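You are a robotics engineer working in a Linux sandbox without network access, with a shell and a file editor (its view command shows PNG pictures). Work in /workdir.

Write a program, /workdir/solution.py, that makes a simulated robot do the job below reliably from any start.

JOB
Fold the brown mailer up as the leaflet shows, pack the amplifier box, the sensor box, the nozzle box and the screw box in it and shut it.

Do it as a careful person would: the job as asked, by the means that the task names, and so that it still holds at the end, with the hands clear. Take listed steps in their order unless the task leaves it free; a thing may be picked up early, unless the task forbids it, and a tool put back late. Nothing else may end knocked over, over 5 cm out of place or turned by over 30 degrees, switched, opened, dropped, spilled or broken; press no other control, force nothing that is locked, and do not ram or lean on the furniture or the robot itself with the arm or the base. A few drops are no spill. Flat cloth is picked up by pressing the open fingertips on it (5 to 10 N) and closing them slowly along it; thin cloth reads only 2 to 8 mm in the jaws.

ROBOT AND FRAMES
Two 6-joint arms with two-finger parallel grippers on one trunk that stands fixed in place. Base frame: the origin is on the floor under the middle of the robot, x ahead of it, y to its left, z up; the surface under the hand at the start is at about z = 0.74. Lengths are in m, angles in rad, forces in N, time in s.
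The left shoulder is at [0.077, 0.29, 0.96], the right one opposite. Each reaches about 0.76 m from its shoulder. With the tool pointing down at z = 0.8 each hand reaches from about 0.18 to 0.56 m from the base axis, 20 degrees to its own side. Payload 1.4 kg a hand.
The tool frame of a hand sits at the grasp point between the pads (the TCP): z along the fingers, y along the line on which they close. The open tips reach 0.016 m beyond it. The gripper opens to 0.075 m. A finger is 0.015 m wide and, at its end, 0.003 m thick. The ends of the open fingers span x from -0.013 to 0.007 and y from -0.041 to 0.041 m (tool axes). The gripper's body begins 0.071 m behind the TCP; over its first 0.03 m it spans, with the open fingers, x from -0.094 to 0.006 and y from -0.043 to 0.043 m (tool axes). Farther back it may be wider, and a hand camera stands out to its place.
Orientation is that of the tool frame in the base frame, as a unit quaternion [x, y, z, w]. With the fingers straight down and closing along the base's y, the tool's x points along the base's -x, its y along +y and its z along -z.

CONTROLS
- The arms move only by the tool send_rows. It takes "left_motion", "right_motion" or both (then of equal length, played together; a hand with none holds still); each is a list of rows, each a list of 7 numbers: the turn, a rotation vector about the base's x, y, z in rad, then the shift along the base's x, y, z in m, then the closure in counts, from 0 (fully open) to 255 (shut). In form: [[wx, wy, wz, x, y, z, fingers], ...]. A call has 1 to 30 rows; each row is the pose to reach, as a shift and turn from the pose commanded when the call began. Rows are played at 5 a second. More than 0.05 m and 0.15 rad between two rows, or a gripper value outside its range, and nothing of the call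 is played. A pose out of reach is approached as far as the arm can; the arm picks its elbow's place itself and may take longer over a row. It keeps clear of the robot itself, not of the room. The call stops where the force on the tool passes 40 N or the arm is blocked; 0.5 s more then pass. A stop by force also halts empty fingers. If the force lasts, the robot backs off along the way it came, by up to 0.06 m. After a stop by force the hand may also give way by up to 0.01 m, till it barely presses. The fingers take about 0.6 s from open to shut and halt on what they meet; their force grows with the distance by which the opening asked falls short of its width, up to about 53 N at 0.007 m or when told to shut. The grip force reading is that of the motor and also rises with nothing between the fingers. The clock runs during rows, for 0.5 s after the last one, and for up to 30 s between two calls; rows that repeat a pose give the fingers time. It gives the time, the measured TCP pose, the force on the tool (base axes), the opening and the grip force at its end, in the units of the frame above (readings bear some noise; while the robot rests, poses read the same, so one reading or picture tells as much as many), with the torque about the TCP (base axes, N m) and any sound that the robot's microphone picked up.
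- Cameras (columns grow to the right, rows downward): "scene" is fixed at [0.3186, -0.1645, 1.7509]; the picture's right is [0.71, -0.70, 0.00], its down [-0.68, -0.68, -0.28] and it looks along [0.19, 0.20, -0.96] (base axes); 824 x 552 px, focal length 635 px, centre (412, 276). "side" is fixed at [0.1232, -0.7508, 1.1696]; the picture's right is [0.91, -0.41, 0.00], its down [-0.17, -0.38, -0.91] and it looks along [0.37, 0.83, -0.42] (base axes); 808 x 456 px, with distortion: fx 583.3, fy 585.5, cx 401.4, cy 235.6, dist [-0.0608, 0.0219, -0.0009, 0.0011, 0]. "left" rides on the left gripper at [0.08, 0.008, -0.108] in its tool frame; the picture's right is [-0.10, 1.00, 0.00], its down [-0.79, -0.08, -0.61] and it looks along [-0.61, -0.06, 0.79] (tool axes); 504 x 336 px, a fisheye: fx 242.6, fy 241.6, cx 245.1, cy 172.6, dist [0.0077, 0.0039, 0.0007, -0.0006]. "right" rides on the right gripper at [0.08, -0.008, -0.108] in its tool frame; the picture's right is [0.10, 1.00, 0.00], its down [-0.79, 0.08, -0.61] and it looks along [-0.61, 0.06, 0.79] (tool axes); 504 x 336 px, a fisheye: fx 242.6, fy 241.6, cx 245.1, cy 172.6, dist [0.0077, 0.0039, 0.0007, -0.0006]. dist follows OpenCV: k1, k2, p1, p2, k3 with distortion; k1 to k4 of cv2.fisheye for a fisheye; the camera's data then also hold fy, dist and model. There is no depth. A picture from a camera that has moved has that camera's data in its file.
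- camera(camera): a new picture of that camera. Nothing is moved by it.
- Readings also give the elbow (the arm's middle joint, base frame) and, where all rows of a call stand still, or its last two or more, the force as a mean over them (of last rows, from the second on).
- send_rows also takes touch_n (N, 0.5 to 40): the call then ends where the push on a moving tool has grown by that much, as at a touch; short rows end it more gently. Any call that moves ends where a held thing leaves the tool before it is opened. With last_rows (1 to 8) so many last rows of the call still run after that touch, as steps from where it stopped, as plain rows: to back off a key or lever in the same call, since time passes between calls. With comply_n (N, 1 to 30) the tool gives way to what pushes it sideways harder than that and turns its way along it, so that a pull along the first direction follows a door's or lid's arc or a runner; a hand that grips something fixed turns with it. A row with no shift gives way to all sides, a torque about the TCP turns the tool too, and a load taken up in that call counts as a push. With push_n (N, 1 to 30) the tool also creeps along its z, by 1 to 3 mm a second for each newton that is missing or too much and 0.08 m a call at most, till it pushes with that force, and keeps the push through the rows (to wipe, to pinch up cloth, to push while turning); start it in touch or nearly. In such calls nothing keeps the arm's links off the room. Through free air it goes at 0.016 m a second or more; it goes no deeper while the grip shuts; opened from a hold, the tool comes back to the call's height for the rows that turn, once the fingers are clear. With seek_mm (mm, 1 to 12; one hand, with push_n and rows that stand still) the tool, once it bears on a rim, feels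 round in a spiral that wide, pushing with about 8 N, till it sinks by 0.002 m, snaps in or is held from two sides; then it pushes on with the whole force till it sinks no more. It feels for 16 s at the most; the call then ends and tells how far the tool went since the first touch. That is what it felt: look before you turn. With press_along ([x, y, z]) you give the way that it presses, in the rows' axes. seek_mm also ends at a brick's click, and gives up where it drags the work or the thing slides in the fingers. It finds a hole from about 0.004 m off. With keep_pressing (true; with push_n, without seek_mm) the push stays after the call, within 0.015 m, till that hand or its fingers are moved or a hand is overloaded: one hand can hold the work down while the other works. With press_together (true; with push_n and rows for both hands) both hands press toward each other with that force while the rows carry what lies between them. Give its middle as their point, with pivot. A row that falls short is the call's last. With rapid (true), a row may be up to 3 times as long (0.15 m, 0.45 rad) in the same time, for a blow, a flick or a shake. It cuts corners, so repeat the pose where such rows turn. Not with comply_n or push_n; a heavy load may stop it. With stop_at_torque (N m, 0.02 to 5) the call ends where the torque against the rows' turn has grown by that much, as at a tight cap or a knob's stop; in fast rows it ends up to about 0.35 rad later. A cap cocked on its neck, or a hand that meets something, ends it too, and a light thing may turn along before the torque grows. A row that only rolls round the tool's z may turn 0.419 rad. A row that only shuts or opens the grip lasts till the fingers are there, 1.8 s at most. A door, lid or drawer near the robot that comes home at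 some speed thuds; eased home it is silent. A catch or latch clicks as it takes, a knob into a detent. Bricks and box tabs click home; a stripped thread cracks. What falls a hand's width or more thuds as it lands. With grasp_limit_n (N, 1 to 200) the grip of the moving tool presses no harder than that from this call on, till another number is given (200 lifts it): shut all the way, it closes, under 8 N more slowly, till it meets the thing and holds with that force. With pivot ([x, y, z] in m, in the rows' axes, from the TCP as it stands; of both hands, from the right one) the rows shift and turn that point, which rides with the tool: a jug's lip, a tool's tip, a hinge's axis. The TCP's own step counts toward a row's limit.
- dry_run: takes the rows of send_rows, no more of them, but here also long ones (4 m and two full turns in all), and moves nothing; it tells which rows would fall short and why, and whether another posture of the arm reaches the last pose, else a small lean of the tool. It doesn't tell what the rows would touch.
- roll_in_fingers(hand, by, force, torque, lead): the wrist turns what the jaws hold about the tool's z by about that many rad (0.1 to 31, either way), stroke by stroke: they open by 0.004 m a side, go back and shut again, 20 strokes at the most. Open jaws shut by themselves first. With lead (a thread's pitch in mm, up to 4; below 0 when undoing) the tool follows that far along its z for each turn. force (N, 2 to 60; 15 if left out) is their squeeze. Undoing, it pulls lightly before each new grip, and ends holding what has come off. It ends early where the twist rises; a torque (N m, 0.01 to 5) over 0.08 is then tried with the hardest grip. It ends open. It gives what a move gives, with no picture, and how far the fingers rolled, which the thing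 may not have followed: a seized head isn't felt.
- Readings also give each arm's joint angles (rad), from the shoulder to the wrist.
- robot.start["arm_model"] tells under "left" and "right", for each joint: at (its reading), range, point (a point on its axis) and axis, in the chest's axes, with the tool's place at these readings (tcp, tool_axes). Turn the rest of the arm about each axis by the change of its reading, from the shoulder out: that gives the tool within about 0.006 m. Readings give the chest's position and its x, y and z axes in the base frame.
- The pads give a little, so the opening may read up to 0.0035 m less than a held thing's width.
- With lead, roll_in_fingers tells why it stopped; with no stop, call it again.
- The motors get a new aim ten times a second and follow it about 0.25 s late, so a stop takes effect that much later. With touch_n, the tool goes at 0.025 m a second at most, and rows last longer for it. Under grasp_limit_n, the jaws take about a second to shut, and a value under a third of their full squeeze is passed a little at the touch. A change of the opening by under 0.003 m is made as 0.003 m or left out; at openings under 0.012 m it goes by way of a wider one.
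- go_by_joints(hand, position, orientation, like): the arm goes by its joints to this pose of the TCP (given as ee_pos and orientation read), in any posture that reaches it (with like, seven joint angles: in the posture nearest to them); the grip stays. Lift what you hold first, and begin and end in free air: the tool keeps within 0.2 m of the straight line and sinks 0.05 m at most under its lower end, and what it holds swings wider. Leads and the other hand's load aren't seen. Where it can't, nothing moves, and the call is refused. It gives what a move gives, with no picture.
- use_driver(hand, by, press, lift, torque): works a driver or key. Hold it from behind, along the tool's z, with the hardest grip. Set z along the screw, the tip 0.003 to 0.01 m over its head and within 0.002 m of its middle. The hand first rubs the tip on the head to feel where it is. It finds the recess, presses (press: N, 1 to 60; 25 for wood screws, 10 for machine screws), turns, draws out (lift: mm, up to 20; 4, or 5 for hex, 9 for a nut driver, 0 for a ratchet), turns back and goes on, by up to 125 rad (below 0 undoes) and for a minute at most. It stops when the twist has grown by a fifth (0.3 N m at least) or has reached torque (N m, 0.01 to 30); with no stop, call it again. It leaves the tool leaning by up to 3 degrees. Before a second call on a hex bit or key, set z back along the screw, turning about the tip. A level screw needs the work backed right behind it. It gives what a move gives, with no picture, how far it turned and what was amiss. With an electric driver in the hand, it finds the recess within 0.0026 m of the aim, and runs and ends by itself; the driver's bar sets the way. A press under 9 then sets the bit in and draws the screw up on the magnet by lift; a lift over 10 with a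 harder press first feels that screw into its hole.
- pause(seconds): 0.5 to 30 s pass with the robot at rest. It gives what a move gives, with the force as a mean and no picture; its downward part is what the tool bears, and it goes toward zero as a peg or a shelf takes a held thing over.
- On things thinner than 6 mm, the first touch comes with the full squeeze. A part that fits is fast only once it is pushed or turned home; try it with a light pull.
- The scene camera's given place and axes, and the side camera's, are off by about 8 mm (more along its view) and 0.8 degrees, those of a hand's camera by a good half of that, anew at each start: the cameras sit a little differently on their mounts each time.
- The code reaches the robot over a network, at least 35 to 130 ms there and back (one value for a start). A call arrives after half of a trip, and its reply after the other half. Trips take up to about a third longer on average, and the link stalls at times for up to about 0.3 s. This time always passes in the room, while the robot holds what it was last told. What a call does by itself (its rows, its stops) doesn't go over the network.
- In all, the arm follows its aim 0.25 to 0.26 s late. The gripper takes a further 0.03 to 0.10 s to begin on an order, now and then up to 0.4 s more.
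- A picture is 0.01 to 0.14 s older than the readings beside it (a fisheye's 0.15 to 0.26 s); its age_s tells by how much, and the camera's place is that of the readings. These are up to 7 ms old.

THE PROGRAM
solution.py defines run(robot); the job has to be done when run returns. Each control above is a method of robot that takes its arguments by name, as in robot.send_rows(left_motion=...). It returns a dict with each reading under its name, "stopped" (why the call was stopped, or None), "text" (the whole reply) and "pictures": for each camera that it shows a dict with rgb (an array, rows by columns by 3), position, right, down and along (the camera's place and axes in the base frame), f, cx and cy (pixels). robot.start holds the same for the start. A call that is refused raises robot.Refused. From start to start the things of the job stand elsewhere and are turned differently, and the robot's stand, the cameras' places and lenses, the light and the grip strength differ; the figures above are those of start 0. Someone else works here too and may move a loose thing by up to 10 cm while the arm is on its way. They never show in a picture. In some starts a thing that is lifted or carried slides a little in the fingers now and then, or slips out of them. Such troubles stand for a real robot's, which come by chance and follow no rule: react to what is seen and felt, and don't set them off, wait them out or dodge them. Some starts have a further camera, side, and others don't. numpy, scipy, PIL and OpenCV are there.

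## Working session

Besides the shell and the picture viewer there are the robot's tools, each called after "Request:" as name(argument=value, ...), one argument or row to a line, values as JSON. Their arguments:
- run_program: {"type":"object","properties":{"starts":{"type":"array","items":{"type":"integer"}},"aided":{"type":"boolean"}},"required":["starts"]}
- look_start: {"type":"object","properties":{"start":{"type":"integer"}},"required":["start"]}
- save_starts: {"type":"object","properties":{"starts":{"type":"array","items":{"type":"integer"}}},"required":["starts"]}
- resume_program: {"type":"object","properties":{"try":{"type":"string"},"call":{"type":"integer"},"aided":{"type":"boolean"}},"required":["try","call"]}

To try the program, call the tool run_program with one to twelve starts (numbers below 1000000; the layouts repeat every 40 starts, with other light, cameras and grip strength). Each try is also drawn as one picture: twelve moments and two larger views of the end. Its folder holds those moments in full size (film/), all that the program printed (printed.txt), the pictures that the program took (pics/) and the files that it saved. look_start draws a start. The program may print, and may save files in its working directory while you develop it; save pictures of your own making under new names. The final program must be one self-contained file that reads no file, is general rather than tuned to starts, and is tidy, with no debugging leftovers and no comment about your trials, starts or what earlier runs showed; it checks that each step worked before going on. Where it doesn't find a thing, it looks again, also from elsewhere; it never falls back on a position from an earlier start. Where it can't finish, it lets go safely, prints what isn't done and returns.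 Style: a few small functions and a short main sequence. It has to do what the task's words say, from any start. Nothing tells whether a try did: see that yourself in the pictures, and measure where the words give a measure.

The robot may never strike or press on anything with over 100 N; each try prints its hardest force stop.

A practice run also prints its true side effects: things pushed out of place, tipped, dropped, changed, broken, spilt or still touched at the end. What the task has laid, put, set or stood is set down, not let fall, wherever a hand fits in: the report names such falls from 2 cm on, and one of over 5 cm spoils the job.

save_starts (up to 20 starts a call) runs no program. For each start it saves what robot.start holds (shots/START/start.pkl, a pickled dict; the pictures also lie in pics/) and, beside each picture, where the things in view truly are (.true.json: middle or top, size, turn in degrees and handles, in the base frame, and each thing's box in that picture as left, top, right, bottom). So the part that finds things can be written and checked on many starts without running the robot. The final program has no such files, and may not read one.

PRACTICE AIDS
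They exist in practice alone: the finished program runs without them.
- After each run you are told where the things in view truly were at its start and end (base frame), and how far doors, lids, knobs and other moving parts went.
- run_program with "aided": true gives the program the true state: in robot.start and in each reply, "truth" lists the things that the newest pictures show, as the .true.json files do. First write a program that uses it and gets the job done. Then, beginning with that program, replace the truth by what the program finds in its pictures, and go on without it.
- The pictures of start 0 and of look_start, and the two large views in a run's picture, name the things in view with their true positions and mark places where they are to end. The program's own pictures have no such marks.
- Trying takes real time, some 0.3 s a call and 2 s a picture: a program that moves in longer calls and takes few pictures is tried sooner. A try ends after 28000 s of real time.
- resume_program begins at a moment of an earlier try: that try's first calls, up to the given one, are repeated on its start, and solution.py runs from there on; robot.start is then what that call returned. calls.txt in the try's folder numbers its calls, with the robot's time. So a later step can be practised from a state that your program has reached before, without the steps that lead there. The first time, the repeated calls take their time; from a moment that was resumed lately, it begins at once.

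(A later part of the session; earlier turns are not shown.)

```bash
cd /workdir; cat src/g_fold.py src/dev.py exp.py mk.py sim.py mont.py geo.py
```

```text
# ---------------------------------------------------------------- folding

DOWN = np.array([0, 0, -1.0])


def at(frame, x, y, z, yaw=0, lean=0, toward=0, pad=0.0):
    """A hand's pose in a frame, in mm and degrees. With pad, the place is that of the point so
    far along the closing line, as a rule one fingertip."""
    return frame @ pose(attitude(yaw, lean, toward), MM * np.array([x, y, z])) @ pose(p=[0, -pad * MM, 0])


def along(frame, *force):
    return frame[:3, :3] @ np.array(force, float)


def polar(radius, degrees):
    return radius * np.cos(np.radians(degrees)), radius * np.sin(np.radians(degrees))


def turned(frame, degrees):
    return frame @ pose(turn([0, 0, np.radians(degrees)]))


def above(T, height):
    return shifted(T, [0, 0, height * MM])


def landing(T):
    """The last centimetre of a way down, in steps short enough for a soft touch."""
    return [above(T, height) for height in (14, 11, 8, 5, 2.5, 0)]


def edge_lift(R, side, shapes, panel, spot, squeeze, resistance):
    """The path on which an open hand's outer pad bears on a flat panel's edge and carries it up.
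    shapes are the mailers that it passes through."""
    def hand(shape, out=0.0):
        return pose(R, shape.point(panel, *spot) + out * MM * shapes[0].outward(panel) - R[:, 1] * side * OPEN / 2)

    first, inward = shapes[0], -shapes[0].outward(panel)
    path = [(above(hand(first, 7), 50), OPEN), *landing(hand(first, 7)), 2 * DOWN,
            (hand(first), squeeze / 2 * inward + 2 * DOWN), (hand(first, -2), squeeze * inward + DOWN)]
    path += [(hand(shape, -2), resistance * shape.normal(panel) - squeeze * shape.outward(panel))
             for shape in shapes[1:]]
    return path + [(hand(shapes[-2], 8), SLACK), above(hand(shapes[-2], 35), 10)]


def hook(R, shape, panel, spot, depth, force):
    """A waypoint for shut fingers that lean under a panel, their tips so far past a point of it."""
    flank = unit(-R[:, 2] + [0, 0, 0.25])
    outward = shape.outward(panel)
    level = unit(np.cross(np.cross([0, 0, 1], outward) if abs(outward[2]) < 0.99 else shape.normal(panel)[[1, 0, 2]] * [1, -1, 0], [0, 0, 1]))
    steep = shape.normal(panel)[2] < np.sqrt(1 - flank[2] ** 2)
    way = outward if steep else level * np.sqrt(1 - flank[2] ** 2) + [0, 0, flank[2]]
    tip = shape.point(panel, *spot) - depth * MM * way
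    tip[2] = max(tip[2], TABLE + 0.002)
    return pose(R, tip), force * (shape.normal(panel) - 0.5 * (way - outward) @ [0, 0, 1] * outward)


def run_paths(hands, paths, speed=0.07):
    """Go to the paths' beginnings briskly and follow them with care."""
    return (hands.move({arm: path[:1] for arm, path in paths.items()}, speed=0.2)
            or hands.move({arm: path[1:] for arm, path in paths.items()}, speed=speed))


def press_path(T, push):
    return [(above(T, 70), SHUT), *landing(T), push]


def drag(hands, points, places, force=5):
    """Press each hand's shut fingers on a point of the mailer and take it through these places."""
    paths = {}
    for arm, point in points.items():
        R = attitude(-90 * arm.side, 20, -90 * arm.side)
        track = [pose(R, apply(place, np.r_[point, CARD + MM])) for place in places]
        down = np.array([0, 0, -force])
        paths[arm] = [(above(track[0], 70), SHUT), *landing(track[0]), down]
        paths[arm] += [(B, down + 0.55 * force * unit(B[:3, 3] - A[:3, 3])) for A, B in zip(track, track[1:])]
        paths[arm] += [track[-1], down, SLACK, above(track[-1], 70)]
    hands.move({arm: path[:1] for arm, path in paths.items()}, speed=0.2)
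    hands.move({arm: path[1:] for arm, path in paths.items()}, speed=0.08)


SPOTS = MM * np.array([(u, side * v) for u, v in ((-83, 115), (83, 115), (0, 135), (0, 180), (175, 105), (240, 50))
                       for side in (1, -1)])


def stroke(hands, mailer, goal, near, force=7):
    """Drag the flat blank toward a goal, turning it by 50 degrees at most. The fingers hold best
    on small panels far from the middle."""
    share = min(1, np.radians(50) / (gap(mailer, goal)[1] + 1e-9))
    places = [between(mailer, goal, t) for t in np.linspace(0, share, 7)]
    tracks = np.array([apply(place, np.c_[SPOTS, np.zeros(len(SPOTS))]) for place in places])
    beyond = np.maximum(0, near - tracks[..., 0].min(0)) + np.maximum(0, tracks[..., 0].max(0) - 0.56)
    points = {arm: SPOTS[np.argmax((arm.side * tracks[..., 1]).min(0) - 10 * beyond)] for arm in hands.both}
    print([p / MM for p in points.values()])
    drag(hands, points, places, force)


def touch(shape, panel, spot, R, force=0, drag=0):
    """A waypoint on which shut fingers push a panel on, sliding toward its crease if there is drag."""
    return pose(R, shape.point(panel, *spot)), force * (shape.normal(panel) - drag * shape.outward(panel))
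# ---- dev only
import pickle, base64, zlib
np.set_printoptions(precision=1, suppress=True, linewidth=200)
class Spy:
    def __init__(s, robot, n=0):
        s.r, s.n, s.start, s.Refused, s.T, s.log, s.last = robot, n, robot.start, robot.Refused, {}, [], robot.start
        s.note(robot.start)
    def note(s, r):
        for t in r.get('truth', []): s.T[t['name'].replace('brown mailer ', '')] = dict(t, n=s.n)
    def __getattr__(s, k):
        def f(**a):
            s.n += 1
            r = getattr(s.r, k)(**a); s.note(r)
            if 'left_force' in r: s.last = r
            if r.get('stopped'): print('  STOP', s.n, k, r['stopped'])
            odd = [l for l in r['text'].split('\n') if k != 'camera' and not l.startswith(('left_', 'right_', 'chest', 'time_s', 'left joints', 'right joints', 'stops so far'))]
            if odd: print('  TXT', s.n, odd)
            return r
        return f
SHORT = {'front wall':'F','back wall':'B','lid':'lid','tuck flap':'flap'}
for _s in ('left','right'):
    for _a,_b in (('front ear','fe'),('back ear','be'),('outer wall','o'),('wall top','t'),('inner wall','i'),('lid wing','w')): SHORT[_s+' '+_a]=_s[0].upper()+_b
def true_mailer(spy):
    b = spy.T['brown mailer']; return flat(*b['centre'][:2], np.radians(b['yaw'] + 90))
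def report(H, label='', M=None, arms=()):
    spy = H.robot; b = spy.T.get('brown mailer')
    s = ' '.join(f"{SHORT[k]}={t['now']:.0f}" + ('' if t['n'] == spy.n else '?') for k, t in spy.T.items() if k in SHORT and abs(t['now']) > .6)
    print(f'[{spy.n}] {label}:', s, '|', b and (b['centre'], b['yaw'] + 90, b['tilt']))
    for a in arms:
        print('     ', a.name, 'tip', apply(inverse(M), a.true_pose()[:3, 3]) / MM, 'goal', apply(inverse(M), a.goal[:3, 3]) / MM, 'F', a.force @ M[:3, :3], 'w %.1f' % (a.width / MM), 'g %.1f' % spy.last[a.name+'_finger_force'], 'rot %.1f' % np.degrees(gap(a.goal, a.true_pose())[1]))
def snap(H, *names):
    k = H.robot.n
    for n in names:
        p = H.picture(n); cv2.imwrite(f's{k:03d}_{n}.jpg', p['rgb'][..., ::-1], [cv2.IMWRITE_JPEG_QUALITY, 95])
def save(H, name, **extra):
    d = dict(n=H.robot.n, arms=[a.__dict__ for a in H.both], extra=extra, T=H.robot.T)
    pickle.dump(d, open(f'ck_{name}.pkl', 'wb')); print('checkpoint', name, H.robot.n)
def load(robot):
    d = pickle.loads(zlib.decompress(base64.b64decode(CKPT)))
    H = Hands.__new__(Hands); H.robot = Spy(robot, d['n']); H.heard = ''; H.robot.T = d['T']
    H.both = tuple(Arm.__new__(Arm) for _ in range(2)); H.left, H.right = H.both
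    for a, x in zip(H.both, d['arms']): a.push = SLACK; a.__dict__.update(x)
    return H, d['extra']
def trace(H, M, cuts, cams=(), minlen=4):
    """Split the next long moves at these waypoint numbers and report."""
    def move(paths, **k):
        n = max(map(len, paths.values()))
        if n < minlen: return Hands.move(H, paths, **k)
        cs = [0] + [c for c in cuts if c < n] + [n]
        for a, b in zip(cs, cs[1:]):
            r = Hands.move(H, {arm: p[a:b] or [arm.goal] for arm, p in paths.items()}, **k)
            if cams: snap(H, *cams)
            report(H, 'wp%d' % b, M, list(paths))
            if r: return r
    H.move = move
def untrace(H): H.__dict__.pop('move', None)
KEYS = {'F':'front','B':'back','lid':'lid','flap':'flap'}
for _s,_g in (('L',1),('R',-1)):
    for _a,_b in (('fe','front ear'),('be','back ear'),('o','outer'),('t','top'),('i','inner'),('w','wing')): KEYS[_s+_a]=(_b,_g)
def truth(H, *cams):
    snap(H, *(cams or ('scene','side'))); spy=H.robot
    return Mailer(true_mailer(spy), {KEYS[SHORT[k]]: t['now'] for k, t in spy.T.items() if k in SHORT})
def aside(W,T,s,v=230,z=130):
    p=apply(inverse(W),T[:3,3]); return pose(T[:3,:3],apply(W,[p[0],s*v*MM,z*MM]))
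def run(robot):
    H,X=load(robot); L,R=H.both; cam=X['cam']; m=Mailer(X['M'],{'front':70,'back':78,'lid':10}); W=m.place
    for arm in H.both:
        s=arm.side; hold=H.other(arm)
        T=at(W,5,-s*45,4,65*s,35,60*s)
        H.move({hold:[(aside(W,T,-s),SHUT),above(T,110),above(T,30)]},speed=.2); H.move({hold:[above(T,20),*landing(T),11*DOWN]},speed=.08)
        for name,e,atts in (('front ear',-1,[(-80,45,-80)]*6),('back ear',1,[(0,55,-90),(0,55,-90),(0,58,-80),(0,58,-65),(-40,54,-52),(-50,46,-48)])):
            P=[touch(m.bent({(name,s):a}),(name,s),(e*(54+22),s*128),W[:3,:3]@attitude(y*s,l,t*s),f) for a,f,(y,l,t) in zip((-42,25,60,90,120,145),(0,2,2.5,2.5,2.5,2.5),atts)]
            H.move({arm:[(aside(W,P[0][0],s,200,110),SHUT),aside(W,P[0][0],s,165,50),P[0]]},speed=.15)
            H.move({arm:P[1:]},speed=.08); snap(H,'scene',arm.name); report(H,name,W,[arm])
            H.move({arm:[(P[-2][0],SLACK),P[-3][0],aside(W,P[-3][0],s,135,40),aside(W,P[-3][0],s,200,110)]},speed=.12)
        H.move({hold:[SLACK,above(T,110),aside(W,T,-s)]},speed=.2)
    park(H); m=truth(H); report(H,'ears')
    save(H,'ears',M=m.place,cam=cam)
# usage: mk.py exp.py [checkpoint.pkl]
import sys,glob,base64,zlib,pickle
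s=''.join(open(f).read() for f in sorted(glob.glob('/workdir/src/[a-z]_*.py')))
open('/workdir/lib.py','w').write(s+open('/workdir/src/dev.py').read())
if len(sys.argv)>1:
    s+=open('/workdir/src/dev.py').read()
    if len(sys.argv)>2:
        b=open(sys.argv[2],'rb').read(); s+=f"CKPT={base64.b64encode(zlib.compress(b))!r}\n"; print('resume at call',pickle.loads(b)['n'])
    s+=open(sys.argv[1]).read(); compile(s,'s','exec'); open('/workdir/solution.py','w').write(s)
from lib import *
from scipy.spatial import ConvexHull
import pickle, itertools
def _box(x,y,z): return np.array(list(itertools.product(x,y,z)),float)
def _cyl(c,r,z): return np.array([(c+r*np.cos(a),r*np.sin(a),k) for a in np.arange(8)*np.pi/4 for k in z])
def solids(opening,side):
    out={}
    secs=[(0,-6,1.5),(-25,-27,5.5),(-52,-50,16),(-60,-68,20),(-72,-94,24),(-87,-94,24)]
    for s in (1,-1):
        for i,(a,b) in enumerate(zip(secs,secs[1:])):
            out[f'f{"+-"[s<0]}{i}']=np.array([(x,s*(opening/MM/2+y),z) for z,x0,t in (a,b) for x in (x0,5) for y in (0,t)])
    out['body']=_box((-94,6),(-43,43),(-87,-117)); out['wrist']=_cyl(-44,30,(-117,-215))
    out['cam']=_box((66,98),(8*side-14,8*side+14),(-116,-152)); out['rod']=np.r_[_box((-20,),(-5,5),(-145,-158)),_box((70,),(8*side-5,8*side+5),(-126,-138))]
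    return out
_c={}
def hulls(opening,side):
    k=(round(opening,4),side)
    if k not in _c: _c[k]={n:(p*MM,ConvexHull(p*MM).equations) for n,p in solids(opening,side).items()}
    return _c[k]
def _grid(poly,step=3):
    poly=np.array(poly,float); lo,hi=poly.min(0),poly.max(0)
    P=[(u,v) for u in np.arange(lo[0],hi[0],step*2) for v in np.arange(lo[1],hi[1],step*2) if within(poly*MM,np.array([u,v])*MM)>0]
    for a,b in zip(poly,np.roll(poly,-1,0)): P+=list(np.linspace(a,b,int(np.linalg.norm(b-a)/step)+2))
    return np.c_[np.array(P),np.full(len(P),1.5)]*MM
GRID={n:_grid(p[3]) for n,p in PANELS.items()}
NAME={v:k for k,v in KEYS.items()}|{'floor':'floor'}
def sd(T,opening,side,P):
    Q=apply(inverse(T),P); best=(9,'')
    for n,(p,e) in hulls(opening,side).items():
        d=(Q@e[:,:3].T+e[:,3]).max(1).min()
        if d<best[0]: best=(d,n)
    return best
def links(arm,q):
    T,ax,pt=arm.chain(q); pt=pt+arm.base; c=pt[4]-.0395*ax[4]
    return {'motor':(c+.04*ax[4],c+.075*ax[4],.036),'link':(pt[3],pt[4],.036),'fore':(pt[2],pt[3],.04)}
def seg(P,a,b):
    t=np.clip((P-a)@(b-a)/((b-a)@(b-a)),0,1); return np.linalg.norm(P-a-t[:,None]*(b-a),axis=1).min()
def clear(T,opening,side,m,limit=8,extra={}):
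    r={}
    for n in PANELS:
        P=apply(m.frame(n),GRID[n]); d,w=min([sd(T,opening,side,P)]+[(seg(P,a,b)-rad,k) for k,(a,b,rad) in extra.items()]); d=d/MM-1.5
        if d<limit: r[NAME[n]]=f'{d:.0f}{w}'
    d,w=min((apply(T,p)[:,2].min()-TABLE,n) for n,(p,e) in hulls(opening,side).items())
    if d/MM<limit: r['table']=f'{d/MM:.0f}{w}'
    return r
def cloud(T,opening,side):
    P=[]
    for p,e in hulls(opening,side).values():
        for a,b in itertools.combinations(p,2): P+=list(np.linspace(a,b,4))
    return apply(T,np.array(P))
def hand_gap(A,a,B,b): return min(sd(A,a,1,cloud(B,b,-1)),sd(B,b,-1,cloud(A,a,1)))[0]/MM
def arms(ck='runs/047_start8/ck_turn.pkl'):
    d=pickle.load(open(ck,'rb')); A=[Arm.__new__(Arm) for _ in range(2)]
    for a,x in zip(A,d['arms']): a.push=SLACK; a.__dict__.update(x)
    return A
def told(arm,T,push=SLACK):
    q,e=arm.solve(T,arm.home if not hasattr(arm,'_q') else arm._q); arm._q=q; arm.goal_joints=q; arm.lead=np.zeros(6)
    tips,axes,points=arm.chain(q)
    margin=np.degrees(np.minimum(q-arm.offset-arm.limits[:,0],arm.limits[:,1]-q+arm.offset))
    return arm.forward(q+np.cross(axes,tips[:3,3]-points)@push/STIFFNESS),e/MM,margin.min()
def check(arm,items,other=None,limit=8):
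    """items: (waypoint, mailer, label)"""
    last=(None,0.0,SLACK)
    for w,m,label in items:
        last=waypoint(w,last); T,o,f=last; C,e,mg=told(arm,T,f); s=''
        if other is not None:
            a=(C,o,*other) if arm.side>0 else (*other,C,o); s='gap %.0f'%hand_gap(*a)
        print(label,'ik %.0f mg %.0f'%(e,mg),s,clear(T,o,arm.side,m,limit,links(arm,arm._q)))
def draw(scenes,out='v/m.png',size=380,scale=.95,views=((0,0),(90,0),(0,90),(35,30))):
    rows=[]
    for m,hs in scenes:
        row=[]
        for az,el in views:
            img=np.full((size,size,3),255,np.uint8); a,e=np.radians([az,el])
            look=np.array([np.cos(a)*np.cos(e),np.sin(a)*np.cos(e),-np.sin(e)]); right=np.array([np.sin(a),-np.cos(a),0]); down=np.cross(look,right)
            c=m.place[:3,3]+[0,0,.08]; pr=lambda P: np.int32(np.c_[(P-c)@right,(P-c)@down]/MM*scale+size/2)
            for n,p in PANELS.items(): cv2.polylines(img,[pr(apply(m.frame(n),np.c_[np.array(p[3]),np.full(len(p[3]),1.5)]*MM))],True,(30,90,170),1,cv2.LINE_AA)
            for T,o,s in hs:
                for p,_ in hulls(o,s).values(): cv2.polylines(img,[cv2.convexHull(pr(apply(T,p)))],True,(200,60,0) if s>0 else (0,130,0),1,cv2.LINE_AA)
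            row.append(img)
        rows.append(np.hstack(row))
    cv2.imwrite(out,np.vstack(rows))
import sys,glob
from PIL import Image, ImageDraw
def mont(files,out,cols=3,w=560,crop=None):
    ims=[Image.open(f).convert('RGB') for f in files]
    if crop: ims=[m.crop(crop) for m in ims]
    h=max(int(m.height*w/m.width) for m in ims)
    W=Image.new('RGB',(cols*w,-(-len(ims)//cols)*h))
    for i,(m,f) in enumerate(zip(ims,files)):
        m=m.resize((w,int(m.height*w/m.width)),Image.LANCZOS); ImageDraw.Draw(m).text((4,4),f.split('/')[-1],fill=(255,255,0))
        W.paste(m,((i%cols)*w,(i//cols)*h))
    W.save(out)
if __name__=='__main__':
    cols=int(sys.argv[1]); w=int(sys.argv[2]); a=sys.argv[3:]; crop=None
    if ',' in a[0]: crop=tuple(map(int,a[0].split(','))); a=a[1:]
    mont(a,'/workdir/v/m.png',cols,w,crop)
import numpy as np, cv2, json, pickle
def project(p, X):
    X=np.asarray(X,float); d=X-np.asarray(p['position'])
    x=d@np.asarray(p['right']); y=d@np.asarray(p['down']); z=d@np.asarray(p['along'])
    f=p['f']; fy=p.get('fy',f); m=p.get('model')
    if m=='fisheye':
        r=np.hypot(x,y)+1e-12; th=np.arctan2(r,z); k=p['dist']; t2=th*th
        s=th*(1+t2*(k[0]+t2*(k[1]+t2*(k[2]+t2*k[3]))))/r
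        a,b=x*s,y*s
    else:
        a,b=x/z,y/z
        if 'dist' in p:
            k1,k2,p1,p2,k3=p['dist']; r2=a*a+b*b; s=1+r2*(k1+r2*(k2+r2*k3))
            a,b=a*s+2*p1*a*b+p2*(r2+2*a*a), b*s+p1*(r2+2*b*b)+2*p2*a*b
    return np.stack([p['cx']+f*a,p['cy']+fy*b],-1)
def truth(i):
    T={}
    for c in ['scene','side','left','right']:
        try: d=json.load(open(f'/workdir/shots/{i}/pics/000_{c}.true.json'))
        except Exception: continue
        for t in d['things']: T[t['name']]=t
    return T
def start(i): return pickle.load(open(f'/workdir/shots/{i}/start.pkl','rb'))
```

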